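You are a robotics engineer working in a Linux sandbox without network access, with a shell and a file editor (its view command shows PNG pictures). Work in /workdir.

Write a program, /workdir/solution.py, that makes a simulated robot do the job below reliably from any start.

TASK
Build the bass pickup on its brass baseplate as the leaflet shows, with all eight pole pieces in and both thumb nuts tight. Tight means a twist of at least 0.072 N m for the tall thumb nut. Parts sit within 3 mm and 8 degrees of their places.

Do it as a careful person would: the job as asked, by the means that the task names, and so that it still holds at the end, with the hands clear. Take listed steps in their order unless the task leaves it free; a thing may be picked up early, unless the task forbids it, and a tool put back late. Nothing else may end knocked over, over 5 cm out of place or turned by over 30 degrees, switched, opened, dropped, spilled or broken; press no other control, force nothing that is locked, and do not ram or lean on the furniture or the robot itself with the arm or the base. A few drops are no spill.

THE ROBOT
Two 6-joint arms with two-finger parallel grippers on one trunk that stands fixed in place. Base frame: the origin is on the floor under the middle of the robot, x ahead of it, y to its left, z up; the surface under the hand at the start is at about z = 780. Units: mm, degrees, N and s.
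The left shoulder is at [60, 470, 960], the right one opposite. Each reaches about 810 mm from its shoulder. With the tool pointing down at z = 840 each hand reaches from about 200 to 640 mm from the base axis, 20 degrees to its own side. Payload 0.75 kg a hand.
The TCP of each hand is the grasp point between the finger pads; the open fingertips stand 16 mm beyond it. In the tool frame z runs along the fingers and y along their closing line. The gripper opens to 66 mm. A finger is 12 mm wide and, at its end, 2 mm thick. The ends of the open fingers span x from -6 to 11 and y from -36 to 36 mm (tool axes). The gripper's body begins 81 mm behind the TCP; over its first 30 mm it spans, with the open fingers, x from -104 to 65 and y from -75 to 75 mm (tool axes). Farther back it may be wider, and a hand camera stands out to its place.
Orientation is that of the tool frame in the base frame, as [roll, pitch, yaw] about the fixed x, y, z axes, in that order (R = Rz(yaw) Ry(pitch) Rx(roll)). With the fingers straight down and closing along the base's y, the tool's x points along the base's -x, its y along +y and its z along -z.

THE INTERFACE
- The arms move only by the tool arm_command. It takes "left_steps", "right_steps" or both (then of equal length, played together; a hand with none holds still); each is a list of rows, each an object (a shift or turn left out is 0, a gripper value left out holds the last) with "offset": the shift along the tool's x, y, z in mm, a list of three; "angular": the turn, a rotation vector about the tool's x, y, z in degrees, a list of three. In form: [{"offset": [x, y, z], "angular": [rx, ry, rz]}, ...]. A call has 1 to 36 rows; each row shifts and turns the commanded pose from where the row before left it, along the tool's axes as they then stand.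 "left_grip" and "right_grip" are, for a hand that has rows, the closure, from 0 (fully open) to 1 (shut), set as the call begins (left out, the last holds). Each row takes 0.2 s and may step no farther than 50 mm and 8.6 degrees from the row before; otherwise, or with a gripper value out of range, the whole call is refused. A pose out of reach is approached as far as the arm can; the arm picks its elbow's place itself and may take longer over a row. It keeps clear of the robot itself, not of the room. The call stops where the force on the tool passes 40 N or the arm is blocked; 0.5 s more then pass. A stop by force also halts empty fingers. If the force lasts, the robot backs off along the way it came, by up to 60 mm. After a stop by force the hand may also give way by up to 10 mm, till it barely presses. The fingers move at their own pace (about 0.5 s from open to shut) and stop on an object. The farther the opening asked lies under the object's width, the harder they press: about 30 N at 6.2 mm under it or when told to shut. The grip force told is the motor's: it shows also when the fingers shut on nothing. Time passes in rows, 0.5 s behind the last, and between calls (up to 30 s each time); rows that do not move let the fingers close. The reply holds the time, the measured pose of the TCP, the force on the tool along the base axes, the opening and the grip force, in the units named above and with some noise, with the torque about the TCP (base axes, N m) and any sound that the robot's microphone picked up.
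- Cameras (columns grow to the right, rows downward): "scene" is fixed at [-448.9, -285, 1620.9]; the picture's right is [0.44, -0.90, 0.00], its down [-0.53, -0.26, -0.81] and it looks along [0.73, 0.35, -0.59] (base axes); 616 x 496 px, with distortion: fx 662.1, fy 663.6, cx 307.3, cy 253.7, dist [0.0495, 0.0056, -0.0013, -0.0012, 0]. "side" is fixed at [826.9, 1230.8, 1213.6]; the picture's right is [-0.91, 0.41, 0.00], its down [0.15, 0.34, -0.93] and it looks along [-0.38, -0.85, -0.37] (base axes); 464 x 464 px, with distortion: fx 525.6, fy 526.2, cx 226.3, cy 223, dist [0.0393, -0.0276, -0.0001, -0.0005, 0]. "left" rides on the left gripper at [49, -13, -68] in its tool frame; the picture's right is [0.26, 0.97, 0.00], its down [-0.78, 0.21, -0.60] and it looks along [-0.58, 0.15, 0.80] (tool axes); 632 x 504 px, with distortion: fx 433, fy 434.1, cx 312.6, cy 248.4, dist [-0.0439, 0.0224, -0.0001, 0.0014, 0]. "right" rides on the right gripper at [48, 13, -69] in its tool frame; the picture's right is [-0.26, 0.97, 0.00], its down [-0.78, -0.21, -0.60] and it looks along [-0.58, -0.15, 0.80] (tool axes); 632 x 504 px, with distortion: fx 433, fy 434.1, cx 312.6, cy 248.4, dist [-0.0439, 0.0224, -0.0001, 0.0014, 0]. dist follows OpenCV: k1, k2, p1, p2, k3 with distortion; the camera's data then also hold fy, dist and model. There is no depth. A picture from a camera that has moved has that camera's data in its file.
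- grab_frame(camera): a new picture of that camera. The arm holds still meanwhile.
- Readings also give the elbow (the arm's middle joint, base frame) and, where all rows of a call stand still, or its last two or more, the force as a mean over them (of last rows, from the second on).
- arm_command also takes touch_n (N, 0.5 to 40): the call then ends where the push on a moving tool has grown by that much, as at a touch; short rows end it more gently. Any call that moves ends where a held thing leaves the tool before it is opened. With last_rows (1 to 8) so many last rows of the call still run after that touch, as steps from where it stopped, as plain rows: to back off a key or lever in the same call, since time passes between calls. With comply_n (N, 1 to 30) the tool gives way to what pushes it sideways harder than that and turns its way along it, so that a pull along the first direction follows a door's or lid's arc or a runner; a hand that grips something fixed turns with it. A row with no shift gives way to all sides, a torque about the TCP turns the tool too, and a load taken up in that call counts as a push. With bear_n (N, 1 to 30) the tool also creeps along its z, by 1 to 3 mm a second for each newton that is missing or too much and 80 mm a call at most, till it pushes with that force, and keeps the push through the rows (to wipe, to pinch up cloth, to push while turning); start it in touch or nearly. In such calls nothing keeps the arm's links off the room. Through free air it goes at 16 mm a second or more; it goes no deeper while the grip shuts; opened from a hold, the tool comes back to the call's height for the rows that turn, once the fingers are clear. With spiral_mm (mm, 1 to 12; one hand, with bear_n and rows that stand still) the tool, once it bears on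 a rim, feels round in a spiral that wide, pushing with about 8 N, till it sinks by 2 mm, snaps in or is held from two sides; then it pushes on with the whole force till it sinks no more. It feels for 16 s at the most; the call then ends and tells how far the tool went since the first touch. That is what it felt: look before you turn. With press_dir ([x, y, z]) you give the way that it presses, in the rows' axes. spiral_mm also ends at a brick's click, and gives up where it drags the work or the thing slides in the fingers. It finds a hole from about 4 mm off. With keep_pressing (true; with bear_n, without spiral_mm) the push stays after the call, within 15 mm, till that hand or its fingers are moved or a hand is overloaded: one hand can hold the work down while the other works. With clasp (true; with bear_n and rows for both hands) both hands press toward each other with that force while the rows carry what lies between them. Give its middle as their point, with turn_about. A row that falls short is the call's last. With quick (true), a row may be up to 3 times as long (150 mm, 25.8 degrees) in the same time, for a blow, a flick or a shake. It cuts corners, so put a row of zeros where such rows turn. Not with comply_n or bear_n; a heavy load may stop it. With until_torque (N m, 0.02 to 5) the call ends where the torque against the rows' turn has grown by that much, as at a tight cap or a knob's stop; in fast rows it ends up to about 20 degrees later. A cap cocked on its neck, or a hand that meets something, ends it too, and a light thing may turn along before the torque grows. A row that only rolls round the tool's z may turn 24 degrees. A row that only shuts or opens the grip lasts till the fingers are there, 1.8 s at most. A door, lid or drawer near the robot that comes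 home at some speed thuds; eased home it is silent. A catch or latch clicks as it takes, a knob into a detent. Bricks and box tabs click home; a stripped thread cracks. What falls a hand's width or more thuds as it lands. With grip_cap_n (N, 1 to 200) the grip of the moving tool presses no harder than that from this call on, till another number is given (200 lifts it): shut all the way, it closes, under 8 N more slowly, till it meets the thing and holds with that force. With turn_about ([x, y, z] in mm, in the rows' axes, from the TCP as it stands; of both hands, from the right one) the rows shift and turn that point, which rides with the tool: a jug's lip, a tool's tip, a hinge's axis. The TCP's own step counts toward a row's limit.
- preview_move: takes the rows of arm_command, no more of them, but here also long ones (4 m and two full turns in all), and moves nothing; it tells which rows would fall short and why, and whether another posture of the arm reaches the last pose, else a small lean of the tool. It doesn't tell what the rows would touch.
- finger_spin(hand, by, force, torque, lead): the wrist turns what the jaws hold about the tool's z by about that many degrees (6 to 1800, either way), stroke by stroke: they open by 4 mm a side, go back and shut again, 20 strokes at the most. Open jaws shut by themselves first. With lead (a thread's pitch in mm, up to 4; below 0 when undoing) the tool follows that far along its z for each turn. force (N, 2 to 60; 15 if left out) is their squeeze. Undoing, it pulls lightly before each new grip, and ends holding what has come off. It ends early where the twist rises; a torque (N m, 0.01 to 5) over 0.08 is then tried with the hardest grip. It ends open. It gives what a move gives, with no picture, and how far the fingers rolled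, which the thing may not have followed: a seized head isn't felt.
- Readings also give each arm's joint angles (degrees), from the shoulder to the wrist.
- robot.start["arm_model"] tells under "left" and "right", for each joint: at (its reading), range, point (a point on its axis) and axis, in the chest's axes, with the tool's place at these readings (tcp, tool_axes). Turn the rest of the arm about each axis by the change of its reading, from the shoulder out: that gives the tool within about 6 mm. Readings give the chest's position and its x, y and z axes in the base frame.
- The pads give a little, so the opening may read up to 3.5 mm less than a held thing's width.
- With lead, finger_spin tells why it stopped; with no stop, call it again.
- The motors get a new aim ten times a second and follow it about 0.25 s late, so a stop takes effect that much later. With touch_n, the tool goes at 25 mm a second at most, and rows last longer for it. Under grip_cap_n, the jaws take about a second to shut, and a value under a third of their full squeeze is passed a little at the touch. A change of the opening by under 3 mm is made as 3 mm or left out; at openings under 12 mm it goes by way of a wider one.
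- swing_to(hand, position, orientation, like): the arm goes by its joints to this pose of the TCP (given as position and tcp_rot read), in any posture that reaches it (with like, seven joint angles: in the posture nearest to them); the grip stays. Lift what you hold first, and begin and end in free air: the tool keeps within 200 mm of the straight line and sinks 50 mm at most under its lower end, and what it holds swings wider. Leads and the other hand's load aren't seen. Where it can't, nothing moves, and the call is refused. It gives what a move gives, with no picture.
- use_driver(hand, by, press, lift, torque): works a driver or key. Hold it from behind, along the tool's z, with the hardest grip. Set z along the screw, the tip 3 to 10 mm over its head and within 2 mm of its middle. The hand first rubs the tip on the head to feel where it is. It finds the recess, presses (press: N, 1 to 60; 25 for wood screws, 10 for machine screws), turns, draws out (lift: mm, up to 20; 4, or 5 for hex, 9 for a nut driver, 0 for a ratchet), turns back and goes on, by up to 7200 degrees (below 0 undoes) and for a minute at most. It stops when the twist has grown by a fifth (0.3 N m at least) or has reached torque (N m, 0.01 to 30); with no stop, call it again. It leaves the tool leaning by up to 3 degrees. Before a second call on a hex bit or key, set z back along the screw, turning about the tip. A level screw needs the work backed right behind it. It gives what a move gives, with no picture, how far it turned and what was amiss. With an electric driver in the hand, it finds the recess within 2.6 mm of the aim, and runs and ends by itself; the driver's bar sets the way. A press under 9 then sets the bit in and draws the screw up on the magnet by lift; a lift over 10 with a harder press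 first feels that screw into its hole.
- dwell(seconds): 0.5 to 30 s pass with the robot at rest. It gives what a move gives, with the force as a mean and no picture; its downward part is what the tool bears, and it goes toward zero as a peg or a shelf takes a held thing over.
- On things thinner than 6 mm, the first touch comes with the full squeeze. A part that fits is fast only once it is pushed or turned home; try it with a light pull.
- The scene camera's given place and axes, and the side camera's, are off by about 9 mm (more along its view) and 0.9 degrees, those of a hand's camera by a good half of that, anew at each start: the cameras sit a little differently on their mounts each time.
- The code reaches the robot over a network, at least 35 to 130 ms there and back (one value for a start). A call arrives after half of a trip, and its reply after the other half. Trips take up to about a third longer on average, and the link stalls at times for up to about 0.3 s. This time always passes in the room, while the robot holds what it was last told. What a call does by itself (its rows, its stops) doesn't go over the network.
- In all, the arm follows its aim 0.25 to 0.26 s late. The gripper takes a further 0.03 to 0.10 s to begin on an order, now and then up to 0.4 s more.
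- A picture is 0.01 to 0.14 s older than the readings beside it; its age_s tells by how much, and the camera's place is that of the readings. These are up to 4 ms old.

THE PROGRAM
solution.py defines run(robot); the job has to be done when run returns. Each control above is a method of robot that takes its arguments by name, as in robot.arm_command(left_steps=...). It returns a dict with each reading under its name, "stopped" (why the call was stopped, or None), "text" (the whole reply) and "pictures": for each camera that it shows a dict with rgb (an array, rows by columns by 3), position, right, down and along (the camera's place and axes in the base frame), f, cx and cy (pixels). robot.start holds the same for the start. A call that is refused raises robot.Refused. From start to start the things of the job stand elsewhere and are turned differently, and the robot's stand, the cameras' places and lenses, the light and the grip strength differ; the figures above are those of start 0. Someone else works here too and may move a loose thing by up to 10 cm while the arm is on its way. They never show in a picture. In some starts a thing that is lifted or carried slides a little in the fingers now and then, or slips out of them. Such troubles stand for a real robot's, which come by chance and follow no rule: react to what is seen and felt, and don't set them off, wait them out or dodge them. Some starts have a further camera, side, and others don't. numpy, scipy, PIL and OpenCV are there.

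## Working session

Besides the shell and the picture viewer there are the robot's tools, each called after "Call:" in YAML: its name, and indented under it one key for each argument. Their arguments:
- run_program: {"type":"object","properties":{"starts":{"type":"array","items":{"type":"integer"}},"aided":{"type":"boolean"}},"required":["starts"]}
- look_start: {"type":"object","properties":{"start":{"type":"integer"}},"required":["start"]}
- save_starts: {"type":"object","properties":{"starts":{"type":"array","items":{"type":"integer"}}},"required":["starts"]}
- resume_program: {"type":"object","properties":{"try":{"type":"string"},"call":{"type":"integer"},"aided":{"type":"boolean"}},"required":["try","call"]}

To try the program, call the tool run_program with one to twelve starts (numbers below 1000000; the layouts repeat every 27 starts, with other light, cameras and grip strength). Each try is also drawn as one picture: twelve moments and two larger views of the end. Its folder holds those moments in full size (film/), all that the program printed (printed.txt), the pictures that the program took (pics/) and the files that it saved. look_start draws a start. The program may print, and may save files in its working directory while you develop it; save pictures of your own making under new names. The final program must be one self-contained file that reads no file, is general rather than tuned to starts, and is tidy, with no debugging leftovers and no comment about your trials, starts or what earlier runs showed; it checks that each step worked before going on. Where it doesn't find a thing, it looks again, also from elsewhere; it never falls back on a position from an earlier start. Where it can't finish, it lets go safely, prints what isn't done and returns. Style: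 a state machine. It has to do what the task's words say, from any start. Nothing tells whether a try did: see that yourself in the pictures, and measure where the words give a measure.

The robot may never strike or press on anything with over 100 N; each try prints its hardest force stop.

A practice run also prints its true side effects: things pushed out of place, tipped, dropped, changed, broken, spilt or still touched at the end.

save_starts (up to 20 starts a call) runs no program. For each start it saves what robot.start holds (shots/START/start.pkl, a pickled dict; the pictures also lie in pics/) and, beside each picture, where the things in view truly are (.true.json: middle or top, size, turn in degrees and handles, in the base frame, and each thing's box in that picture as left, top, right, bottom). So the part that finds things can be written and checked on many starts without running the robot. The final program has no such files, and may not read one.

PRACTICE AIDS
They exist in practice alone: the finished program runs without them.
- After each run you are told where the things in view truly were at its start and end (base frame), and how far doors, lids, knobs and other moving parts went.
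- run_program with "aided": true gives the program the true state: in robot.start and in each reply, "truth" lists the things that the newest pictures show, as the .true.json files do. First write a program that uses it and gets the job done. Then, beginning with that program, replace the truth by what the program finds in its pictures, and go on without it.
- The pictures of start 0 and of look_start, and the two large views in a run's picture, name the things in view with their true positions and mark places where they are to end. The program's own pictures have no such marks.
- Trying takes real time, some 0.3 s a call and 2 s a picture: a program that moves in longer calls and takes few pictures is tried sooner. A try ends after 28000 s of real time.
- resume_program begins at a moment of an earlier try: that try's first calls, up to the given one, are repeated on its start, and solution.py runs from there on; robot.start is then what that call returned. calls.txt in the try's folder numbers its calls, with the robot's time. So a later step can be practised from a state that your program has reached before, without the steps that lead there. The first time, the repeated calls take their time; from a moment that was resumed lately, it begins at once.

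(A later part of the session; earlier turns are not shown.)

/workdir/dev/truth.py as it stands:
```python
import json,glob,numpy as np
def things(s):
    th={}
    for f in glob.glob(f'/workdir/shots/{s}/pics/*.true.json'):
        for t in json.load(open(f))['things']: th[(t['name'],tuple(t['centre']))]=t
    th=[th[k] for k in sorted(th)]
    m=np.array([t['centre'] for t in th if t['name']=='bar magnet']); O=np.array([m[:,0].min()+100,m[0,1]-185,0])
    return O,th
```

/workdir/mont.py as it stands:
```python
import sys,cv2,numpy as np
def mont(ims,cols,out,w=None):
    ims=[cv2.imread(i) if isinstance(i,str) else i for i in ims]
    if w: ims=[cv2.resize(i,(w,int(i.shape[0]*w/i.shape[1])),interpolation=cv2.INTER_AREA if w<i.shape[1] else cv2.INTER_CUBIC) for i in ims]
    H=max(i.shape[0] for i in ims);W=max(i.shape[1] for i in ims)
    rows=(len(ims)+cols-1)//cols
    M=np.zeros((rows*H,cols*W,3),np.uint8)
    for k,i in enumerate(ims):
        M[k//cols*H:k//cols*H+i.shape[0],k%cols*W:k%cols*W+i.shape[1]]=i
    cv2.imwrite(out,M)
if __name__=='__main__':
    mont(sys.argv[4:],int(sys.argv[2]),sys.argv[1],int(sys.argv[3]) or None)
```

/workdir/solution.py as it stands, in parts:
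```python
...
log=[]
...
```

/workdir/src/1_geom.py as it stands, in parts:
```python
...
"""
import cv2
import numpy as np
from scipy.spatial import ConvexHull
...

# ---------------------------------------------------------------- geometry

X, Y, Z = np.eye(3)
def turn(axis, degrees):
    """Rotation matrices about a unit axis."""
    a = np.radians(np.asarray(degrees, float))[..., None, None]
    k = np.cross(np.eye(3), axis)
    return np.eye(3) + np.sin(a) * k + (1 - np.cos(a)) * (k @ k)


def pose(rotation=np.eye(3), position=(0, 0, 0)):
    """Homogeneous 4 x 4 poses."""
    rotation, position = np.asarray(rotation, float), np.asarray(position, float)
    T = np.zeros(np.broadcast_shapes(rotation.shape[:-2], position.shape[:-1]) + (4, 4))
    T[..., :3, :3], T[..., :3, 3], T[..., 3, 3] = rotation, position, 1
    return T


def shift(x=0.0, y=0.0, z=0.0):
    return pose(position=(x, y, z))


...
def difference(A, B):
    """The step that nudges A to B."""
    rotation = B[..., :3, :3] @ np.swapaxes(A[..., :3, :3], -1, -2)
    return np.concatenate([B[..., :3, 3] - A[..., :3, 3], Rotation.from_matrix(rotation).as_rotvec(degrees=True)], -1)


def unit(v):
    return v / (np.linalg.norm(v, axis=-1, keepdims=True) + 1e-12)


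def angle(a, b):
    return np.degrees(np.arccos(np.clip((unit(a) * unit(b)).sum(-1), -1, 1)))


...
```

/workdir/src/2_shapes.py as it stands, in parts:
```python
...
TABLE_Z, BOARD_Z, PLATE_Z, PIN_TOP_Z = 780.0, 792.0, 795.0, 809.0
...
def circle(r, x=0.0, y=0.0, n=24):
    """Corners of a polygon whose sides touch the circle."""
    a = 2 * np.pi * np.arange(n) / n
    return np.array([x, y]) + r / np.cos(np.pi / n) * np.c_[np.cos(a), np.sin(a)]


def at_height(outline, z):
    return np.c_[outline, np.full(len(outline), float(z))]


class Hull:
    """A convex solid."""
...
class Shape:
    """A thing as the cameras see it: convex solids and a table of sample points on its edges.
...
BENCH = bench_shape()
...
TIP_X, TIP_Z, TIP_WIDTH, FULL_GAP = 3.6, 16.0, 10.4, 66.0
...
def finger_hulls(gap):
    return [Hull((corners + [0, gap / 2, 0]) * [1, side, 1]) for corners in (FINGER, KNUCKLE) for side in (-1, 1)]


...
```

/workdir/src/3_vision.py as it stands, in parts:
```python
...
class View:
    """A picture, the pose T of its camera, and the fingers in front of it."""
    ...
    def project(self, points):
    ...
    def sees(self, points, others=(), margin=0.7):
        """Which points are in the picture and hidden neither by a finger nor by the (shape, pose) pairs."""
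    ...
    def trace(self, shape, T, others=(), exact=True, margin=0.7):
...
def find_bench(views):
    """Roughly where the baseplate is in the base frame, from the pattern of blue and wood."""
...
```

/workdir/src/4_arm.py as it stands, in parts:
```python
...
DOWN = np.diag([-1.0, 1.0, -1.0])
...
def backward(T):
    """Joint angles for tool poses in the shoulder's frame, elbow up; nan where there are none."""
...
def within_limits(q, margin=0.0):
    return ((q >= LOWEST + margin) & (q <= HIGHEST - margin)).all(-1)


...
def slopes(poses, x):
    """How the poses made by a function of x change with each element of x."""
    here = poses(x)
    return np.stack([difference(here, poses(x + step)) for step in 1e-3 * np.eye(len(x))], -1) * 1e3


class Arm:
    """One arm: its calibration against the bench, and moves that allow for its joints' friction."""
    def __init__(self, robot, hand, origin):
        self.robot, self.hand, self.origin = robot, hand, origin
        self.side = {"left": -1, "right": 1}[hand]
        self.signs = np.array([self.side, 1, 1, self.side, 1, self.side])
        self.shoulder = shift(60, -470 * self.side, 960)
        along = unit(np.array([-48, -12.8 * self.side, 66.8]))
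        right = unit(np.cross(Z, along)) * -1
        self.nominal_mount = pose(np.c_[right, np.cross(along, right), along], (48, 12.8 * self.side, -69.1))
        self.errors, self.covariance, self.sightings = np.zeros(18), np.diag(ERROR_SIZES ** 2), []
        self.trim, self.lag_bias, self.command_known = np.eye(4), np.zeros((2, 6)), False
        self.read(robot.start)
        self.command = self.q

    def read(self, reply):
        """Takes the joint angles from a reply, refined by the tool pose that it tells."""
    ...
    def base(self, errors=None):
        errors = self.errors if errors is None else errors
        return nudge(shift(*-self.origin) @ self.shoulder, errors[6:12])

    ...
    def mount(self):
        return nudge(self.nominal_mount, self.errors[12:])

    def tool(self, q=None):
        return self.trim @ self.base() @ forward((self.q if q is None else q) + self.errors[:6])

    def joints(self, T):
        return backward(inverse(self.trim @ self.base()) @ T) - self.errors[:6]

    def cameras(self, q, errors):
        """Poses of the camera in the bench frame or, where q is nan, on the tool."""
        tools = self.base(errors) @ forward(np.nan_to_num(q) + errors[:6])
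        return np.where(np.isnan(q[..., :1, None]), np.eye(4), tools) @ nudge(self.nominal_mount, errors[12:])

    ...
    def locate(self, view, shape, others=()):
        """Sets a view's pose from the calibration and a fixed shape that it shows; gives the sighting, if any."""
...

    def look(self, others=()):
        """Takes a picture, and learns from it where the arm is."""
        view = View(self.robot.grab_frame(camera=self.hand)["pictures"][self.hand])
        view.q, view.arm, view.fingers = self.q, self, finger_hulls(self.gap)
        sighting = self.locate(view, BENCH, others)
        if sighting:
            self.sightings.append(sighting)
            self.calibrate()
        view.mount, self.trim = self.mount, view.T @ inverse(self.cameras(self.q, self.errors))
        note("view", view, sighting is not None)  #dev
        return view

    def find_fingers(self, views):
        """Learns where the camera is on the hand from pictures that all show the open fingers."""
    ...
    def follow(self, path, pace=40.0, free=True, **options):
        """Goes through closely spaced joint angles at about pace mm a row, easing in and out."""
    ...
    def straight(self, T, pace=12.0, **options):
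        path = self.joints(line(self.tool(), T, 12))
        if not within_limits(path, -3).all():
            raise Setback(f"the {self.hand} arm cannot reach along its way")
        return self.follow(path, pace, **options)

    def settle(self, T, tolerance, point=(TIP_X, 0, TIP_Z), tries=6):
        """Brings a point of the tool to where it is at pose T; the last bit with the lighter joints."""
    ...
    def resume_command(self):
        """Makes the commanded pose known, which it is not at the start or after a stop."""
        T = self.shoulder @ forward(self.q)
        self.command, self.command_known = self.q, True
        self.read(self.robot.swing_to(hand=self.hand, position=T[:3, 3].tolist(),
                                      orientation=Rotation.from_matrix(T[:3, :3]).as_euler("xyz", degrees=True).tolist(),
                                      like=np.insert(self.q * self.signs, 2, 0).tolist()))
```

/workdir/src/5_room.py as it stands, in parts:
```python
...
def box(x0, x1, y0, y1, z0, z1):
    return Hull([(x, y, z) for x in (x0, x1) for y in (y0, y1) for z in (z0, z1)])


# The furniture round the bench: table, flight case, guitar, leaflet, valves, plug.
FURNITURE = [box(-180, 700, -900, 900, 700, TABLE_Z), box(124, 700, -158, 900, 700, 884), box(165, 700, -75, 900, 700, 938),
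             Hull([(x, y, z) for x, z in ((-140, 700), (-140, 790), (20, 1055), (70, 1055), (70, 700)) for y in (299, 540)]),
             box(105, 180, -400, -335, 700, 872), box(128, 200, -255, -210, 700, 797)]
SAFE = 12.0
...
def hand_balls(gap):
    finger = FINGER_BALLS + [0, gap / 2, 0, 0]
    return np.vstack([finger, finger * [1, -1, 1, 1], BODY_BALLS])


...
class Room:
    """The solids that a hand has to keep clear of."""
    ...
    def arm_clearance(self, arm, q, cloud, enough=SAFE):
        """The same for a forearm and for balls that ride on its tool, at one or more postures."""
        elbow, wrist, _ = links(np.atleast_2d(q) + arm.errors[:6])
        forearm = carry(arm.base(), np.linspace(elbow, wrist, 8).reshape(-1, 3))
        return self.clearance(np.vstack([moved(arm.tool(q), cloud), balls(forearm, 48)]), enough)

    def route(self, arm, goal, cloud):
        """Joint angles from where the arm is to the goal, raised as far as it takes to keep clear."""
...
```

```bash
cd /workdir; python - <<'E'
s=open('src/1_geom.py').read()
s=s.replace("import cv2\n","import copy\n\nimport cv2\n")
s=s.replace("# ---------------------------------------------------------------- geometry\n",'''
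class Setback(Exception):
    """A step did not work; the state machine decides how to go on."""


# ---------------------------------------------------------------- geometry
''')
open('src/1_geom.py','w').write(s)
s=open('src/4_arm.py').read()
s=s.replace("        right = unit(np.cross(Z, along)) * -1\n","        right = unit(np.cross(along, Z))\n")
s=s.replace("        self.read(robot.start)\n","        self.first_view = View(robot.start[\"pictures\"][hand])\n        self.read(robot.start)\n")
s=s.replace('''    def look(self, others=()):''','''    def foresee(self, q):
        """A view with the pose that the camera would have at these joint angles, the fingers open."""
        view = copy.copy(self.first_view)
        view.T, view.mount, view.fingers = self.cameras(q, self.errors), self.mount, OPEN_FINGERS
        return view

    def look(self, others=()):''')
open('src/4_arm.py','w').write(s)
s=open('src/2_shapes.py').read()
s+="\n\nOPEN_FINGERS = finger_hulls(FULL_GAP)\n"
open('src/2_shapes.py','w').write(s)
s=open('src/5_room.py').read()
s=s.replace('''FURNITURE = [box(-180, 700, -900, 900, 700, TABLE_Z), box(124, 700, -158, 900, 700, 884), box(165, 700, -75, 900, 700, 938),
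             Hull([(x, y, z) for x, z in ((-140, 700), (-140, 790), (20, 1055), (70, 1055), (70, 700)) for y in (299, 540)]),
             box(105, 180, -400, -335, 700, 872), box(128, 200, -255, -210, 700, 797)]''','''FURNITURE = Shape(1.0)
FURNITURE.hulls = [
    box(-180, 700, -900, 900, 700, TABLE_Z), box(126, 700, -158, 900, 700, 884), box(165, 700, -75, 900, 700, 938),
    Hull([(x, y, z) for x, z in ((-140, 700), (-140, 790), (20, 1055), (70, 1055), (70, 700)) for y in (299, 540)]),
    box(105, 180, -400, -335, 700, 872), box(128, 200, -255, -210, 700, 797)]
ZONE = (-168.0, 124.0, -304.0, 298.0)''')
s+='''

def grid(region, pitch):
    x0, x1, y0, y1 = region
    x, y = np.meshgrid(*[np.linspace(a, b, 1 + int(round((b - a) / pitch))) for a, b in ((x0, x1), (y0, y1))])
    return np.c_[x.ravel(), y.ravel()]


def around(point, reach):
    """The part of the work zone near a point."""
    return (max(ZONE[0], point[0] - reach), min(ZONE[1], point[0] + reach),
            max(ZONE[2], point[1] - reach), min(ZONE[3], point[1] + reach))


def viewpoints(arms, room, region, distance, rng):
    """A few postures of the arms from which each spot of the region is seen twice.

    An arm that is not calibrated yet also gets postures that tell its errors apart.
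    """
    size = max(region[1] - region[0], region[3] - region[2])
    spots = at_height(grid(region, np.clip(size / 8, 2, 20)), 800)
    cloud, options = hand_balls(FULL_GAP), []
    for arm in arms:
        n = 3000
        R = turn(Z, rng.uniform(-180, 180, n)) @ DOWN @ turn(X, rng.uniform(-15, 15, n)) @ turn(Y, rng.uniform(-5, 35, n))
        aim = arm.mount[:3, 3] + np.outer(distance * rng.uniform(0.8, 1.15, n), arm.mount[:3, :3] @ unit(Z - 0.15 * Y))
        postures = arm.joints(pose(R, spots[rng.integers(len(spots), size=n)] - (R @ aim[..., None])[..., 0]))
        for q in postures[within_limits(postures, 6)][:160]:
            if room.arm_clearance(arm, q, cloud, 25) >= 25:
                view = arm.foresee(q)
                sharp = np.clip(2.6 - 1.4 * np.linalg.norm(spots - view.eye, axis=1) / distance, 0, 1)
                steep = np.clip((58 - angle(view.eye - spots, Z)) / 15, 0, 1)
                J = slopes(lambda errors: arm.cameras(q, errors), arm.errors) / np.repeat([1.0, 0.2], 3)[:, None]
                options.append((arm, q, view.sees(spots, [(FURNITURE, np.eye(4))], 3) * sharp * steep, J.T @ J))
    needs, known, chosen = np.full(len(spots), 2.0), {arm: np.linalg.inv(arm.covariance) for arm in arms}, []

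    def gain(option):
        arm, _, seen, information = option
        learned = np.linalg.slogdet(known[arm] + information)[1] - np.linalg.slogdet(known[arm])[1]
        return (np.minimum(needs, seen) * needs).mean() + 0.02 * max(learned - 4, 0)

    while options and len(chosen) < 16:
        best = max(range(len(options)), key=lambda k: gain(options[k]))
        if gain(options[best]) < 0.012:
            break
        arm, q, seen, information = options.pop(best)
        needs, known[arm] = np.maximum(needs - seen, 0), known[arm] + information
        chosen.append((arm, q))
    return chosen
'''
open('src/5_room.py','w').write(s)
E
cat > src/8_job.py <<'E'

# ---------------------------------------------------------------- the job

class Job:
    def __init__(self, robot):
        self.robot, self.rng = robot, np.random.default_rng(1)
        origin, _ = find_bench([View(robot.start["pictures"][name]) for name in ("scene", "left", "right")])
        self.arms = [Arm(robot, hand, origin) for hand in ("left", "right")]
        self.platform = box(-700, 195 - origin[0], -900, 900, 700, 840)
        self.active, self.parts = None, []

    def room(self):
        return Room(FURNITURE.hulls + BENCH.hulls + [self.platform])

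    def travel(self, arm, q):
        if self.active not in (arm, None):
            self.park(self.active)
        self.active = arm
        if not arm.command_known:
            arm.resume_command()
        if not arm.follow(self.room().route(arm, q, hand_balls(arm.gap))):
            raise Setback(f"the {arm.hand} arm was stopped on its way")

    def park(self, arm):
        self.active = None
        q = backward(pose(DOWN, (210, 0, 150)))
        self.travel(arm, np.r_[q[:5], arm.q[5]])
        self.active = None

    def tour(self, region, distance):
        """Pictures of a region from several sides."""
        stops, views = viewpoints(self.arms, self.room(), region, distance, self.rng), []
        for arm in sorted(self.arms, key=lambda a: a is not self.active):
            left = [q for who, q in stops if who is arm]
            while left:
                if arm.sightings:
                    k = np.argmin([np.abs(q - arm.q).max() for q in left])
                else:
                    k = np.argmax([len(arm.foresee(q).trace(BENCH, np.eye(4))) for q in left])
                self.travel(arm, left.pop(k))
                views.append(arm.look([(FURNITURE, np.eye(4))]))
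        return views

    def survey(self):
        for arm in self.arms:
            arm.resume_command()
            arm.straight(shift(z=max(1110 - arm.tool()[2, 3], 1)) @ arm.tool(), 40)
        self.park(self.arms[1])
        views = self.tour(ZONE, 270)
        for arm in self.arms:
            print(arm.hand, arm.find_fingers([v for v in views if v.arm is arm]), arm.errors.round(2), np.sqrt(arm.covariance.diagonal()).round(2))
        for view in views:
            view.arm.locate(view, BENCH, [(FURNITURE, np.eye(4))])
        return views
E
cat > dev/dbg.py <<'E'

# ---- dev overlay
import pickle, time, traceback
np.set_printoptions(suppress=True, linewidth=220, precision=2)
LOG, CALLS, T0 = [], [0], time.time()
class Counted:
    def __init__(self, robot): self._r, self.start, self.Refused = robot, robot.start, robot.Refused
    def __getattr__(self, name):
        def call(**kw):
            r = getattr(self._r, name)(**kw); CALLS[0] += 1
            if r.get("truth"): LOG.append(("truth", CALLS[0], r["truth"]))
            return r
        return call
def slim(view):
    return dict(call=view.call, hand=view.arm.hand, T=view.T, mount=view.mount, q=view.q, gap=view.gap, focal=view.focal, centre=view.centre, lens=view.lens)
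def note(what, *a):
    if what == "view":
        v = a[0]; v.call, v.gap = CALLS[0], v.arm.gap
        LOG.append(("view", CALLS[0], slim(v)))
        if VERBOSE: print(f"[{CALLS[0]}] view {v.arm.hand} ok={a[1]} share={getattr(v,'share',-1):.2f} trim={difference(v.arm.cameras(v.q, v.arm.errors), v.T)}")
    elif what == "move":
        arm, q, ways, pace = a
        LOG.append(("move", CALLS[0], arm.hand, q, arm.q, arm.command, ways, pace, arm.reply["time_s"], arm.tool(), arm.gap))
        if VERBOSE > 1: print(f"[{CALLS[0]}] t={arm.reply['time_s']:.0f} pace {pace} dq {arm.q-q} ways {ways} miss {difference(arm.tool(q), arm.tool())[:3]}")
    elif what == "keep":
        LOG.append((a[0], CALLS[0]) + a[1:])
    else:
        print(f"[{CALLS[0]}]", what, *a)
VERBOSE = 0
def run(robot):
    try:
        experiment(Counted(robot))
    except Exception:
        print(traceback.format_exc()[-1500:])
    pickle.dump(LOG, open("log.pkl", "wb"))
    print("calls", CALLS[0], "cpu %.0f" % time.process_time(), "wall %.0f" % (time.time() - T0))
E
cat > build.sh <<'E'
#!/bin/bash
# build.sh final | build.sh dev/experiment.py
cd /workdir
if [ "$1" = final ]; then cat src/*.py | grep -v '#dev$' > solution.py; else cat src/*.py dev/dbg.py "$@" > solution.py; fi
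python -m py_compile solution.py && wc -l solution.py
E
chmod +x build.sh
cat > dev/x1.py <<'E'
VERBOSE = 1
def experiment(robot):
    job = Job(robot); views = job.survey()
    note("keep", "survey", [slim(v) for v in views])
    arm = min(job.arms, key=lambda a: np.linalg.norm(a.base()[:2, 3]))
    az = np.degrees(np.arctan2(*(-arm.base()[1::-1, 3])))
    out = []
    for k in range(6):
        T = pose(turn(Z, az) @ turn(Y, -12) @ turn(Z, 50 * (k - 3)) @ DOWN, (job.rng.uniform(-20, 20), job.rng.uniform(-30, 30), 850))
        job.travel(arm, arm.joints(shift(z=45) @ T))
        if k < 2: arm.look()
        arm.straight(shift(z=10) @ T); n = CALLS[0]; e0 = difference(shift(z=10) @ T, arm.tool())[:3]
        ok = arm.settle(shift(z=10) @ T, 0.2); e1 = difference(shift(z=10) @ T, arm.tool())[:3]; n = CALLS[0] - n
        arm.straight(T, 4); e2 = difference(T, arm.tool())[:3]
        print(e0, ok, n, e1, e2)
        arm.straight(shift(z=45) @ T)
    print(arm.lag_bias, arm.reply["time_s"])
E
cat > dev/load.py <<'E'
import sys,pickle,json,time,glob,os
sys.path[:0]=['/workdir','/workdir/dev']
for f in sorted(glob.glob('/workdir/src/*.py')): exec(compile(open(f).read(),f,'exec'))
from mont import mont
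from truth import things
np.set_printoptions(suppress=True,linewidth=220,precision=2)
def note(*a): pass
def getlog(run): return pickle.load(open(f'/workdir/runs/{run}/log.pkl','rb'))
def getview(run,d):
    f=glob.glob(f"/workdir/runs/{run}/pics/{d['call']:03d}_{d['hand']}.png")[0]
    v=View(dict(rgb=cv2.imread(f)[...,::-1],f=d['focal'][0],fy=d['focal'][1],cx=d['centre'][0],cy=d['centre'][1],dist=d['lens'],right=d['T'][:3,0],down=d['T'][:3,1],along=d['T'][:3,2],position=d['T'][:3,3]))
    v.mount,v.fingers,v.q,v.gap,v.call=d['mount'],finger_hulls(d['gap']),d['q'],d['gap'],d['call']; return v
def draw(v,items,scale=1,crop=None,exact=True):
    im=cv2.resize(np.ascontiguousarray(v.rgb[...,::-1]),None,fx=scale,fy=scale,interpolation=cv2.INTER_CUBIC)
    for k,(s,T) in enumerate(items):
        for u in v.trace(s,T,exact=exact).pixels: cv2.circle(im,tuple(((u+.5)*scale-.5).round().astype(int)),0 if scale<2 else 1,(0,0,255) if s is BENCH else (0,255,0),-1)
    if crop is not None:
        c=((v.project(np.array(crop[0],float))+.5)*scale).astype(int)+2000; r=int(crop[1]*scale); im=cv2.copyMakeBorder(im,2000,2000,2000,2000,0)[c[1]-r:c[1]+r,c[0]-r:c[0]+r]
    return im
E
python - <<'E'
exec(open('dev/load.py').read())
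for s in (0,3,9):
    class R: start=pickle.load(open(f'shots/{s}/start.pkl','rb'))
    t=time.time(); j=Job(R); st=viewpoints(j.arms,j.room(),ZONE,270,j.rng); print(time.time()-t)
    for a,q in st: print(a.hand,q.round(),a.tool(q)[:3,3].round())
E
./build.sh dev/x1.py
```

```text
2.252389907836914
left [-39.  14.  85.   6. 113.  37.] [ -37.  108. 1022.]
right [ 63.  44.  33.   8.  76. 136.] [ -36.  -70. 1024.]
left [  -9.  -37.  139.  -23.   54. -116.] [ -70.  194. 1003.]
right [ 64.  15.  87. -18.  80. -84.] [ -62. -289.  985.]
left [ -75.   31.   61.  -10.   72. -120.] [-189. -255.  991.]
left [ -23.   -9.  116.   -4.   44. -145.] [  61.  129. 1005.]
right [ 30.  46.  36.  33. 108.  85.] [  97. -301.  999.]
left [-28.  33.  59.   2. 112.  42.] [ 85. 100. 984.]
left [ -5. -34. 139. -25.  70. -93.] [-114.  200.  979.]
right [ 89.  46.  36. -12. 108.  48.] [-251. -127.  980.]
right [ 43.  45.  39.  20.  77. 131.] [ 103. -175.  986.]
left [-29.   6. 117.  36.  73.  31.] [ 22. 244. 929.]
2.0256075859069824
right [  58.   18.   84.  -22.   48. -155.] [ -25.   37. 1001.]
left [-48.  25.  74.  11.  53. 137.] [ 44. 136. 988.]
right [ 40.  34.  65.   8. 107.  35.] [ -50. -106.  953.]
left [-50.  21.  82.  -1.  97. -13.] [-114.  243.  964.]
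right [  10.  -18.  124.    4.   54. -153.] [ -45. -335.  998.]
left [-82.  16.  84.  35.  81. 109.] [-185.  122. 1020.]
right [  6.  27.  70.  21. 107.  21.] [  39. -286.  995.]
left [-39.  26.  66. -26.  85. -66.] [ -30.  156. 1013.]
right [ 36.   0. 104.  27.  67.  96.] [ -97. -108. 1006.]
left [-55.  15.  91.   6.  95. -22.] [-140.  262.  967.]
right [ 23.  30.  63. -10. 107. -32.] [  51. -259.  985.]
2.089352607727051
right [  57.   32.   62.  -19.   55. -159.] [ -25.   37. 1001.]
left [-40.  23.  76.   6.  51. 146.] [ 44. 136. 988.]
right [34. 23. 82.  1. 97.  4.] [ -81. -231.  949.]
left [-32.  27.  65. -26.  88. -59.] [ -30.  156. 1013.]
right [26. 30. 74. 27. 72. 92.] [  21. -149.  936.]
left [-60.  15.  82.  10.  99.  27.] [-179.  179. 1012.]
right [  18.   -9.  114.    0.   54. -144.] [ -45. -335.  998.]
left [-33. -11. 121. -24.  67. -55.] [-192.  266.  976.]
right [ 73.   5. 101. -14.  81.  38.] [-251. -127.  980.]
left [-52.  42.  51.  35.  81. 119.] [ 41. 116. 965.]
right [ 40.  36.  51. -32.  96. -79.] [  58. -198. 1014.]
left [-46.  13.  94.   9.  93. -14.] [-140.  262.  967.]
1032 solution.py
```

Call:
run_program:
  starts: [0,1,4,5,9,10,14,17,18,19,20,3]
  aided: true

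```text
start 0: the program ran to its end; ended at 3 s after 3 calls; force stops 0; side effects: none; picture: runs/006_start0/film.png
truly, at the start (base frame, mm): bar magnet middle [280.0, 365.0, 801.0], turned -90.0 degrees; pickup coil middle [400.0, 424.0, 798.0], turned 173.0 degrees; bar magnet middle [325.0, 365.0, 801.0], turned -90.0 degrees; pickup coil middle [459.0, 318.0, 798.0], turned -156.0 degrees; pole piece middle [461.0, 190.0, 802.0], turned 8.0 degrees; pole piece middle [294.0, 67.0, 802.0], turned -164.0 degrees; pole piece middle [459.0, -101.0, 785.0], turned 2.0 degrees; pole piece middle [262.0, -58.0, 802.0], turned -105.0 degrees; pole piece middle [419.0, -78.0, 802.0], turned 19.0 degrees; pole piece middle [437.0, 266.0, 802.0], turned 0.0 degrees; pole piece middle [309.0, 105.0, 802.0], turned -19.0 degrees; pole piece middle [255.0, -6.0, 802.0], turned 87.0 degrees; pickup cover middle [468.0, 28.0, 804.0], turned 83.0 degrees; tall thumb nut middle [258.0, 161.0, 800.0], turned -127.0 degrees; tall thumb nut middle [366.0, 33.0, 801.0], turned 138.0 degrees; pickup work board middle [360.0, 180.0, 789.0], turned -90.0 degrees
truly, at the end (base frame, mm): bar magnet middle [280.0, 365.0, 801.0], turned -90.0 degrees; pickup coil middle [400.0, 424.0, 798.0], turned 173.0 degrees; bar magnet middle [325.0, 365.0, 801.0], turned -90.0 degrees; pickup coil middle [459.0, 318.0, 798.0], turned -156.0 degrees; pole piece middle [461.0, 190.0, 802.0], turned 8.0 degrees; pole piece middle [294.0, 67.0, 802.0], turned -164.0 degrees; pole piece middle [459.0, -101.0, 785.0], turned 2.0 degrees; pole piece middle [262.0, -58.0, 802.0], turned -105.0 degrees; pole piece middle [419.0, -78.0, 802.0], turned 19.0 degrees;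 pole piece middle [437.0, 266.0, 802.0], turned 0.0 degrees; pole piece middle [309.0, 105.0, 802.0], turned -19.0 degrees; pole piece middle [255.0, -6.0, 802.0], turned 87.0 degrees; pickup cover middle [468.0, 28.0, 804.0], turned 83.0 degrees; tall thumb nut middle [258.0, 161.0, 800.0], turned -127.0 degrees; tall thumb nut middle [366.0, 33.0, 801.0], turned 138.0 degrees; pickup work board middle [360.0, 180.0, 789.0], turned -90.0 degrees
Traceback (most recent call last):
  File "solution.py", line 1011, in run
    experiment(Counted(robot))
    ~~~~~~~~~~^^^^^^^^^^^^^^^^
  File "solution.py", line 1018, in experiment
    job = Job(robot); views = job.survey()
                              ~~~~~~~~~~^^
  File "solution.py", line 972, in survey
    arm.straight(shift(z=max(1110 - arm.tool()[2, 3], 1)) @ arm.tool(), 40)
    ~~~~~~~~~~~~^^^^^^^^^^^^^^^^^^^^^^^^^^^^^^^^^^^^^^^^^^^^^^^^^^^^^^^^^^^
  File "solution.py", line 757, in straight
    raise Setback(f"the {self.hand} arm cannot reach along its way")
<run_path>.Setback: the right arm cannot reach along its way

calls 3 cpu 0 wall 6

start 1: the program ran to its end; ended at 173 s after 97 calls; force stops 0; side effects: none; picture: runs/006_start1/film.png
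truly, at the start (base frame, mm): bar magnet middle [280.0, 215.0, 801.0], turned -90.0 degrees; pickup coil middle [491.0, 182.0, 791.0], turned -86.0 degrees; bar magnet middle [325.0, 215.0, 801.0], turned -90.0 degrees; pickup coil middle [300.0, 100.0, 798.0], turned -116.0 degrees; pole piece middle [489.0, -126.0, 785.0], turned 94.0 degrees; pole piece middle [314.0, -238.0, 802.0], turned -179.0 degrees; pole piece middle [295.0, -50.0, 802.0], turned 110.0 degrees; pole piece middle [373.0, -79.0, 802.0], turned 137.0 degrees; pole piece middle [455.0, -27.0, 802.0], turned -30.0 degrees; pole piece middle [244.0, 32.0, 790.0], turned 18.0 degrees; pole piece middle [460.0, -79.0, 802.0], turned -160.0 degrees; pole piece middle [450.0, -120.0, 802.0], turned 161.0 degrees; pickup cover middle [448.0, -242.0, 800.0], turned -123.0 degrees; tall thumb nut middle [463.0, 29.0, 801.0], turned -5.0 degrees; tall thumb nut middle [361.0, 139.0, 801.0], turned 6.0 degrees; cover screw middle [602.0, 92.0, 928.0], turned -90.0 degrees
truly, at the end (base frame, mm): bar magnet middle [280.0, 215.0, 801.0], turned -90.0 degrees; pickup coil middle [491.0, 182.0, 791.0], turned -86.0 degrees; bar magnet middle [325.0, 215.0, 801.0], turned -90.0 degrees; pickup coil middle [300.0, 100.0, 798.0], turned -116.0 degrees; pole piece middle [489.0, -126.0, 785.0], turned 94.0 degrees; pole piece middle [314.0, -238.0, 802.0], turned -179.0 degrees; pole piece middle [295.0, -50.0, 802.0], turned 110.0 degrees; pole piece middle [373.0, -79.0, 802.0], turned 137.0 degrees; pole piece middle [455.0, -27.0, 802.0], turned -30.0 degrees; pole piece middle [244.0, 32.0, 790.0], turned 18.0 degrees; pole piece middle [460.0, -79.0, 802.0], turned -160.0 degrees; pole piece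 middle [450.0, -120.0, 802.0], turned 161.0 degrees; pickup cover middle [448.0, -242.0, 800.0], turned -123.0 degrees; tall thumb nut middle [463.0, 29.0, 801.0], turned -5.0 degrees; tall thumb nut middle [361.0, 139.0, 801.0], turned 6.0 degrees; pickup baseplate middle [380.0, 30.0, 800.0], turned -90.0 degrees
[7] view left ok=True share=0.96 trim=[ 0.  0.  0. -0.  0. -0.]
[9] view left ok=True share=0.87 trim=[-0.1   0.02 -0.01  0.01 -0.01  0.  ]
[11] view left ok=True share=0.94 trim=[-0.01 -0.   -0.07 -0.    0.01 -0.02]
[13] view left ok=True share=0.89 trim=[ 0.11  0.09 -0.18 -0.01 -0.02 -0.02]
[15] view left ok=True share=0.94 trim=[ 0.17  0.    0.11 -0.01 -0.   -0.03]
[17] view left ok=True share=0.92 trim=[-0.01  0.    0.06 -0.01  0.01 -0.  ]
[21] view right ok=True share=0.94 trim=[-0. -0.  0. -0. -0.  0.]
[23] view right ok=True share=0.96 trim=[ 0.   -0.05  0.02 -0.01  0.02 -0.  ]
[25] view right ok=True share=0.92 trim=[ 0.01 -0.05  0.    0.03 -0.01 -0.01]
[27] view right ok=True share=0.90 trim=[-0.1  -0.01  0.11 -0.    0.    0.01]
[29] view right ok=True share=0.89 trim=[ 0.02  0.05 -0.21 -0.01  0.01 -0.01]
[31] view right ok=True share=0.57 trim=[-0.05  0.06 -0.02  0.02  0.01  0.  ]
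[33] view right ok=True share=0.89 trim=[ 0.1   0.1  -0.13 -0.01  0.01  0.02]
left True [ 0.68 -0.21 -0.   -4.28  0.18  3.16  0.41 -6.68  0.44 -0.44  0.22  0.68  0.23 -1.34 -1.29  0.97 -0.23  0.13] [0.5  0.2  0.11 0.07 0.08 0.12 0.48 0.54 0.6  0.14 0.14 0.5  0.21 0.21 0.26 0.06 0.05 0.08]
right True [ 0.36  0.76 -0.03 -2.24 -0.74 -2.02 -2.58 -8.36  1.73 -0.12 -0.62  0.36  5.09  5.71 -0.98 -0.04 -0.29  0.46] [0.5  0.15 0.1  0.05 0.09 0.11 0.38 0.4  0.64 0.11 0.09 0.5  0.19 0.22 0.27 0.05 0.04 0.09]
[37] view left ok=True share=0.99 trim=[ 0.06  0.11  0.01  0.08 -0.02 -0.02]
[-1.97  3.16 -9.74] False 6 [ 0.34 -0.42  0.64] [-0.45  1.06 -3.4 ]
[48] view left ok=True share=0.99 trim=[ 0.25  0.16  0.06  0.07 -0.03 -0.08]
[ 0.1  -0.39  0.07] False 6 [0.01 0.4  0.07] [0.16 0.38 0.38]
[0.41 0.44 0.08] False 6 [-1.39  0.38 -0.54] [ 0.37 -0.23 -0.01]
[ 0.48  0.07 -1.5 ] False 6 [-0.25  0.13 -0.44] [ 0.71 -0.47  2.56]
[ 0.44 -0.05  1.67] False 6 [ 0.38  0.71 -1.25] [ 0.41 -0.54  0.98]
[ 1.21  0.61 -0.44] False 6 [ 0.07 -0.46  0.58] [-0.48  0.51 -1.87]
[[ 0.11  0.87  0.49 -0.03  0.14  0.44]
 [-0.08  0.56  0.24 -0.21  0.08 -0.09]] 173.3
calls 97 cpu 7 wall 294

start 4: the program ran to its end; ended at 3 s after 3 calls; force stops 0; side effects: none; picture: runs/006_start4/film.png
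truly, at the start (base frame, mm): bar magnet middle [280.0, 315.0, 801.0], turned -90.0 degrees; pickup coil middle [379.0, 295.0, 798.0], turned 113.0 degrees; bar magnet middle [325.0, 315.0, 801.0], turned -90.0 degrees; pickup coil middle [472.0, 295.0, 798.0], turned 53.0 degrees; pole piece middle [441.0, 135.0, 802.0], turned -47.0 degrees; pole piece middle [427.0, 22.0, 802.0], turned -9.0 degrees; pole piece middle [478.0, 63.0, 790.0], turned -100.0 degrees; pole piece middle [439.0, 96.0, 802.0], turned -59.0 degrees; pole piece middle [311.0, 129.0, 802.0], turned -109.0 degrees; pole piece middle [447.0, 67.0, 802.0], turned -71.0 degrees; pole piece middle [253.0, -109.0, 802.0], turned -121.0 degrees; pole piece middle [304.0, 18.0, 802.0], turned -32.0 degrees; pickup cover middle [472.0, -78.0, 804.0], turned 16.0 degrees; tall thumb nut middle [337.0, 396.0, 800.0], turned 46.0 degrees; tall thumb nut middle [235.0, 23.0, 788.0], turned 174.0 degrees; pickup baseplate middle [380.0, 130.0, 800.0], turned -90.0 degrees
truly, at the end (base frame, mm): bar magnet middle [280.0, 315.0, 801.0], turned -90.0 degrees; pickup coil middle [379.0, 295.0, 798.0], turned 113.0 degrees; bar magnet middle [325.0, 315.0, 801.0], turned -90.0 degrees; pickup coil middle [472.0, 295.0, 798.0], turned 53.0 degrees; pole piece middle [441.0, 135.0, 802.0], turned -47.0 degrees; pole piece middle [427.0, 22.0, 802.0], turned -9.0 degrees; pole piece middle [478.0, 63.0, 790.0], turned -100.0 degrees; pole piece middle [439.0, 96.0, 802.0], turned -59.0 degrees; pole piece middle [311.0, 129.0, 802.0], turned -109.0 degrees; pole piece middle [447.0, 67.0, 802.0], turned -71.0 degrees; pole piece middle [253.0, -109.0, 802.0], turned -121.0 degrees; pole piece middle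 [304.0, 18.0, 802.0], turned -32.0 degrees; pickup cover middle [472.0, -78.0, 804.0], turned 16.0 degrees; tall thumb nut middle [337.0, 396.0, 800.0], turned 46.0 degrees; tall thumb nut middle [235.0, 23.0, 788.0], turned 174.0 degrees; pickup baseplate middle [380.0, 130.0, 800.0], turned -90.0 degrees
Traceback (most recent call last):
  File "solution.py", line 1011, in run
    experiment(Counted(robot))
    ~~~~~~~~~~^^^^^^^^^^^^^^^^
  File "solution.py", line 1018, in experiment
    job = Job(robot); views = job.survey()
                              ~~~~~~~~~~^^
  File "solution.py", line 972, in survey
    arm.straight(shift(z=max(1110 - arm.tool()[2, 3], 1)) @ arm.tool(), 40)
    ~~~~~~~~~~~~^^^^^^^^^^^^^^^^^^^^^^^^^^^^^^^^^^^^^^^^^^^^^^^^^^^^^^^^^^^
  File "solution.py", line 757, in straight
    raise Setback(f"the {self.hand} arm cannot reach along its way")
<run_path>.Setback: the right arm cannot reach along its way

calls 3 cpu 0 wall 5

start 5: the program ran to its end; ended at 3 s after 3 calls; force stops 0; side effects: none; picture: runs/006_start5/film.png
truly, at the start (base frame, mm): bar magnet middle [280.0, 315.0, 801.0], turned -90.0 degrees; pickup coil middle [449.0, 362.0, 798.0], turned -164.0 degrees; bar magnet middle [325.0, 315.0, 801.0], turned -90.0 degrees; pickup coil middle [453.0, 289.0, 798.0], turned 28.0 degrees; pole piece middle [368.0, -23.0, 802.0], turned -151.0 degrees; pole piece middle [438.0, 190.0, 802.0], turned 140.0 degrees; pole piece middle [238.0, -86.0, 790.0], turned -133.0 degrees; pole piece middle [449.0, 156.0, 802.0], turned 77.0 degrees; pole piece middle [479.0, 86.0, 790.0], turned 20.0 degrees; pole piece middle [317.0, 171.0, 802.0], turned 10.0 degrees; pole piece middle [469.0, -133.0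, 802.0], turned 66.0 degrees; pole piece middle [433.0, 86.0, 802.0], turned -81.0 degrees; pickup cover middle [420.0, -55.0, 804.0], turned -90.0 degrees; tall thumb nut middle [287.0, 206.0, 801.0], turned 97.0 degrees; tall thumb nut middle [236.0, -31.0, 791.0], turned 129.0 degrees; pickup baseplate middle [380.0, 130.0, 800.0], turned -90.0 degrees
truly, at the end (base frame, mm): bar magnet middle [280.0, 315.0, 801.0], turned -90.0 degrees; pickup coil middle [449.0, 362.0, 798.0], turned -164.0 degrees; bar magnet middle [325.0, 315.0, 801.0], turned -90.0 degrees; pickup coil middle [453.0, 289.0, 798.0], turned 28.0 degrees; pole piece middle [368.0, -23.0, 802.0], turned -151.0 degrees; pole piece middle [438.0, 190.0, 802.0], turned 140.0 degrees; pole piece middle [238.0, -86.0, 790.0], turned -133.0 degrees; pole piece middle [449.0, 156.0, 802.0], turned 77.0 degrees; pole piece middle [479.0, 86.0, 790.0], turned 20.0 degrees; pole piece middle [317.0, 171.0, 802.0], turned 10.0 degrees; pole piece middle [469.0, -133.0, 802.0], turned 66.0 degrees; pole piece middle [433.0, 86.0, 802.0], turned -81.0 degrees; pickup cover middle [420.0, -55.0, 804.0], turned -90.0 degrees; tall thumb nut middle [287.0, 206.0, 801.0], turned 97.0 degrees; tall thumb nut middle [236.0, -31.0, 791.0], turned 129.0 degrees; pickup baseplate middle [380.0, 130.0, 800.0], turned -90.0 degrees
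Traceback (most recent call last):
  File "solution.py", line 1011, in run
    experiment(Counted(robot))
    ~~~~~~~~~~^^^^^^^^^^^^^^^^
  File "solution.py", line 1018, in experiment
    job = Job(robot); views = job.survey()
                              ~~~~~~~~~~^^
  File "solution.py", line 972, in survey
    arm.straight(shift(z=max(1110 - arm.tool()[2, 3], 1)) @ arm.tool(), 40)
    ~~~~~~~~~~~~^^^^^^^^^^^^^^^^^^^^^^^^^^^^^^^^^^^^^^^^^^^^^^^^^^^^^^^^^^^
  File "solution.py", line 757, in straight
    raise Setback(f"the {self.hand} arm cannot reach along its way")
<run_path>.Setback: the right arm cannot reach along its way

calls 3 cpu 0 wall 5

start 9: the program ran to its end; ended at 100 s after 54 calls; force stops 0; side effects: none; picture: runs/006_start9/film.png
truly, at the start (base frame, mm): bar magnet middle [380.0, 165.0, 801.0], turned -90.0 degrees; pickup coil middle [480.0, 165.0, 798.0], turned -90.0 degrees; bar magnet middle [425.0, 165.0, 801.0], turned -90.0 degrees; pickup coil middle [535.0, 165.0, 798.0], turned -90.0 degrees; pole piece middle [337.0, -74.0, 785.0], turned 90.0 degrees; pole piece middle [567.0, -177.0, 802.0], turned 161.0 degrees; pole piece middle [390.0, -302.0, 785.0], turned 5.0 degrees; pole piece middle [352.0, -196.0, 802.0], turned 0.0 degrees; pole piece middle [403.0, 17.0, 802.0], turned -94.0 degrees; pole piece middle [559.0, -25.0, 802.0], turned -78.0 degrees; pole piece middle [377.0, -1.0, 802.0], turned 175.0 degrees; pole piece middle [547.0, -54.0, 802.0], turned 144.0 degrees; pickup cover middle [561.0, -301.0, 798.0], turned 15.0 degrees; tall thumb nut middle [579.0, 85.0, 788.0], turned -3.0 degrees; tall thumb nut middle [394.0, -126.0, 800.0], turned -62.0 degrees; pickup work board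 middle [460.0, -20.0, 789.0], turned -90.0 degrees
truly, at the end (base frame, mm): bar magnet middle [380.0, 165.0, 801.0], turned -90.0 degrees; pickup coil middle [480.0, 165.0, 798.0], turned -90.0 degrees; bar magnet middle [425.0, 165.0, 801.0], turned -90.0 degrees; pickup coil middle [535.0, 165.0, 798.0], turned -90.0 degrees; pole piece middle [337.0, -74.0, 785.0], turned 90.0 degrees; pole piece middle [567.0, -177.0, 802.0], turned 161.0 degrees; pole piece middle [390.0, -302.0, 785.0], turned 5.0 degrees; pole piece middle [352.0, -196.0, 802.0], turned 0.0 degrees; pole piece middle [403.0, 17.0, 802.0], turned -94.0 degrees; pole piece middle [559.0, -25.0, 802.0], turned -78.0 degrees; pole piece middle [377.0, -1.0, 802.0], turned 175.0 degrees; pole piece middle [547.0, -54.0, 802.0], turned 144.0 degrees; pickup cover middle [561.0, -301.0, 798.0], turned 15.0 degrees; tall thumb nut middle [579.0, 85.0, 788.0], turned -3.0 degrees; tall thumb nut middle [394.0, -126.0, 800.0], turned -62.0 degrees; pickup baseplate middle [480.0, -20.0, 800.0], turned -90.0 degrees
[7] view left ok=True share=0.95 trim=[-0.  0.  0. -0.  0.  0.]
[9] view left ok=True share=0.86 trim=[-0.    0.01 -0.07  0.01 -0.    0.01]
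[11] view left ok=True share=1.00 trim=[ 0.   -0.01 -0.   -0.   -0.    0.01]
[13] view left ok=True share=0.91 trim=[0.04 0.06 0.03 0.01 0.01 0.01]
[15] view left ok=True share=0.82 trim=[-0.06 -0.02 -0.11  0.   -0.    0.03]
[17] view left ok=True share=0.87 trim=[ 0.22 -0.1  -0.   -0.03 -0.01 -0.04]
[20] view right ok=True share=0.94 trim=[-0.    0.   -0.01 -0.   -0.    0.  ]
[22] view right ok=True share=0.98 trim=[-0.01 -0.   -0.01  0.    0.    0.01]
[24] view right ok=True share=0.83 trim=[ 0.07 -0.04 -0.15 -0.04  0.01 -0.  ]
[26] view right ok=True share=0.98 trim=[ 0.   -0.02  0.13  0.01 -0.01  0.01]
[28] view right ok=True share=0.93 trim=[-0.01 -0.03 -0.03 -0.02 -0.02 -0.02]
[31] view right ok=True share=0.93 trim=[-0.03  0.06  0.02  0.03  0.04  0.02]
left True [  0.36   0.06  -0.14  -2.46  -0.04  -2.78 -20.79   2.46   0.65  -0.2   -0.02   0.36  -0.1   -2.12  -1.61  -0.17  -0.41  -0.4 ] [0.5  0.27 0.15 0.08 0.08 0.13 0.74 0.64 0.83 0.17 0.18 0.5  0.21 0.22 0.26 0.06 0.05 0.08]
right True [  0.35   0.7   -0.68  -2.16   0.15  -2.75 -22.81   1.74   0.73  -0.19  -0.29   0.35  -4.48   3.29   6.61  -0.42  -0.49   0.25] [0.5  0.15 0.11 0.05 0.09 0.12 0.47 0.47 0.64 0.09 0.09 0.5  0.18 0.18 0.24 0.05 0.04 0.08]
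[33] view right ok=True share=0.96 trim=[ 0.05 -0.1   0.18  0.03 -0.01  0.  ]
[ -1.58  -2.47 -10.88] False 6 [-1.15 -0.49 -3.93] [-0.53 -0.63 -2.24]
[44] view right ok=True share=0.93 trim=[-0.06  0.06  0.12 -0.03  0.02  0.06]
[-0.69 -2.4  -4.45] False 6 [-0.09  0.02  0.93] [ 0.68 -0.2   3.81]
Traceback (most recent call last):
  File "solution.py", line 1011, in run
    experiment(Counted(robot))
    ~~~~~~~~~~^^^^^^^^^^^^^^^^
  File "solution.py", line 1027, in experiment
    arm.straight(shift(z=10) @ T); n = CALLS[0]; e0 = difference(shift(z=10) @ T, arm.tool())[:3]
    ~~~~~~~~~~~~^^^^^^^^^^^^^^^^^
  File "solution.py", line 757, in straight
    raise Setback(f"the {self.hand} arm cannot reach along its way")
<run_path>.Setback: the right arm cannot reach along its way

calls 54 cpu 6 wall 173

start 10: the program ran to its end; ended at 166 s after 92 calls; force stops 0; side effects: none; picture: runs/006_start10/film.png
truly, at the start (base frame, mm): bar magnet middle [380.0, 265.0, 801.0], turned -90.0 degrees; pickup coil middle [554.0, 218.0, 798.0], turned -84.0 degrees; bar magnet middle [425.0, 265.0, 801.0], turned -90.0 degrees; pickup coil middle [375.0, 127.0, 798.0], turned 2.0 degrees; pole piece middle [575.0, -73.0, 790.0], turned -104.0 degrees; pole piece middle [582.0, 100.0, 790.0], turned 148.0 degrees; pole piece middle [442.0, -14.0, 802.0], turned 156.0 degrees; pole piece middle [581.0, -182.0, 790.0], turned -60.0 degrees; pole piece middle [562.0, 49.0, 802.0], turned -137.0 degrees; pole piece middle [336.0, -87.0, 790.0], turned -151.0 degrees; pole piece middle [470.0, 201.0, 802.0], turned 174.0 degrees; pole piece middle [343.0, -129.0, 790.0], turned 150.0 degrees; pickup cover middle [515.0, -186.0, 804.0], turned 80.0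 degrees; tall thumb nut middle [489.0, 341.0, 800.0], turned -17.0 degrees; tall thumb nut middle [356.0, 55.0, 800.0], turned -31.0 degrees; pickup baseplate middle [480.0, 80.0, 800.0], turned -90.0 degrees
truly, at the end (base frame, mm): bar magnet middle [380.0, 265.0, 801.0], turned -90.0 degrees; pickup coil middle [554.0, 218.0, 798.0], turned -84.0 degrees; bar magnet middle [425.0, 265.0, 801.0], turned -90.0 degrees; pickup coil middle [375.0, 127.0, 798.0], turned 2.0 degrees; pole piece middle [575.0, -73.0, 790.0], turned -104.0 degrees; pole piece middle [582.0, 100.0, 790.0], turned 148.0 degrees; pole piece middle [442.0, -14.0, 802.0], turned 156.0 degrees; pole piece middle [581.0, -182.0, 790.0], turned -60.0 degrees; pole piece middle [562.0, 49.0, 802.0], turned -137.0 degrees; pole piece middle [336.0, -87.0, 790.0], turned -151.0 degrees; pole piece middle [470.0, 201.0, 802.0], turned 174.0 degrees; pole piece middle [343.0, -129.0, 790.0], turned 150.0 degrees; pickup cover middle [515.0, -186.0, 804.0], turned 80.0 degrees; tall thumb nut middle [489.0, 341.0, 800.0], turned -17.0 degrees; tall thumb nut middle [356.0, 55.0, 800.0], turned -31.0 degrees; pickup baseplate middle [480.0, 80.0, 800.0], turned -90.0 degrees
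[7] view left ok=True share=0.88 trim=[-0. -0.  0.  0.  0.  0.]
[9] view left ok=True share=0.81 trim=[-0.04  0.01 -0.01  0.   -0.   -0.  ]
[11] view left ok=True share=0.84 trim=[ 0.02  0.03 -0.19  0.01  0.01 -0.  ]
[13] view left ok=True share=0.83 trim=[ 0.03 -0.02 -0.22 -0.    0.02 -0.01]
[15] view left ok=True share=0.84 trim=[-0.02  0.   -0.05 -0.01  0.02 -0.01]
[17] view left ok=True share=0.88 trim=[-0.11  0.09  0.03 -0.01  0.01  0.04]
[20] view right ok=True share=0.96 trim=[-0. -0.  0.  0.  0. -0.]
[22] view right ok=True share=0.92 trim=[-0.   -0.04 -0.05  0.02 -0.02 -0.01]
[24] view right ok=True share=0.88 trim=[ 0.04 -0.    0.01 -0.   -0.01  0.03]
[26] view right ok=True share=0.95 trim=[ 0.09  0.04  0.07  0.   -0.03 -0.04]
[28] view right ok=True share=0.98 trim=[ 0.08 -0.03  0.05  0.01 -0.01  0.02]
left True [ -0.13  -0.01  -0.5    0.74   1.43  -1.57 -32.61 -10.47  -0.46   0.04   0.18  -0.13   3.05  -3.47  -0.61  -0.25   0.55  -0.22] [0.5  0.23 0.13 0.07 0.09 0.15 0.59 0.7  0.66 0.14 0.18 0.5  0.21 0.22 0.27 0.06 0.05 0.09]
right True [ -0.79  -0.21  -0.15   4.87   0.3    2.29 -34.75 -14.09   0.6    0.32   0.31  -0.79   2.15   2.58  -1.98   0.1    0.01   0.17] [0.5  0.24 0.16 0.06 0.09 0.14 0.74 0.75 0.92 0.13 0.12 0.5  0.2  0.23 0.27 0.06 0.05 0.09]
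[32] view left ok=True share=0.97 trim=[ 0.04  0.04  0.16  0.05  0.02 -0.01]
[-3.74  2.55 -9.31] False 6 [-1.2   0.46 -1.91] [ 0.11  0.62 -0.25]
[43] view left ok=True share=0.95 trim=[ 0.09  0.08  0.2   0.02 -0.    0.  ]
[-0.65 -1.22 -0.14] False 6 [ 0.09  0.44 -1.71] [ 0.4  -0.56  0.31]
[ 0.36  0.1  -0.  ] False 6 [-0.26 -0.75 -0.53] [-1.65 -0.36 -0.34]
[-0.01  0.2   0.17] False 6 [-0.43  0.35 -0.61] [-1.15  0.58 -0.36]
[1.66 0.56 0.58] False 6 [ 0.32 -0.04  0.07] [ 0.34 -1.49  1.07]
[ 0.42 -1.87  0.22] False 6 [ 1.27 -0.24  4.08] [-0.63 -1.29  1.65]
[[-0.04  0.68  0.56 -0.22 -0.05 -0.16]
 [-0.06  0.06  0.55 -0.15  0.22 -0.07]] 166.4
calls 92 cpu 7 wall 277

start 14: the program ran to its end; ended at 3 s after 3 calls; force stops 0; side effects: none; picture: runs/006_start14/film.png
truly, at the start (base frame, mm): bar magnet middle [330.0, 365.0, 801.0], turned -90.0 degrees; pickup coil middle [359.0, 254.0, 798.0], turned 63.0 degrees; bar magnet middle [375.0, 365.0, 801.0], turned -90.0 degrees; pickup coil middle [516.0, 339.0, 798.0], turned 123.0 degrees; pole piece middle [426.0, 25.0, 802.0], turned 0.0 degrees; pole piece middle [295.0, 133.0, 790.0], turned 115.0 degrees; pole piece middle [304.0, 28.0, 802.0], turned 48.0 degrees; pole piece middle [531.0, 169.0, 785.0], turned -91.0 degrees; pole piece middle [347.0, 101.0, 802.0], turned -135.0 degrees; pole piece middle [304.0, 237.0, 802.0], turned 34.0 degrees; pole piece middle [502.0, 205.0, 802.0], turned 141.0 degrees; pole piece middle [528.0, -50.0, 790.0], turned -104.0 degrees; pickup cover middle [470.0, -5.0, 804.0], turned -90.0 degrees; tall thumb nut middle [435.0, 288.0, 801.0], turned -4.0 degrees; tall thumb nut middle [340.0, 145.0, 803.0], turned -90.0 degrees; pickup work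 board middle [410.0, 180.0, 789.0], turned -90.0 degrees
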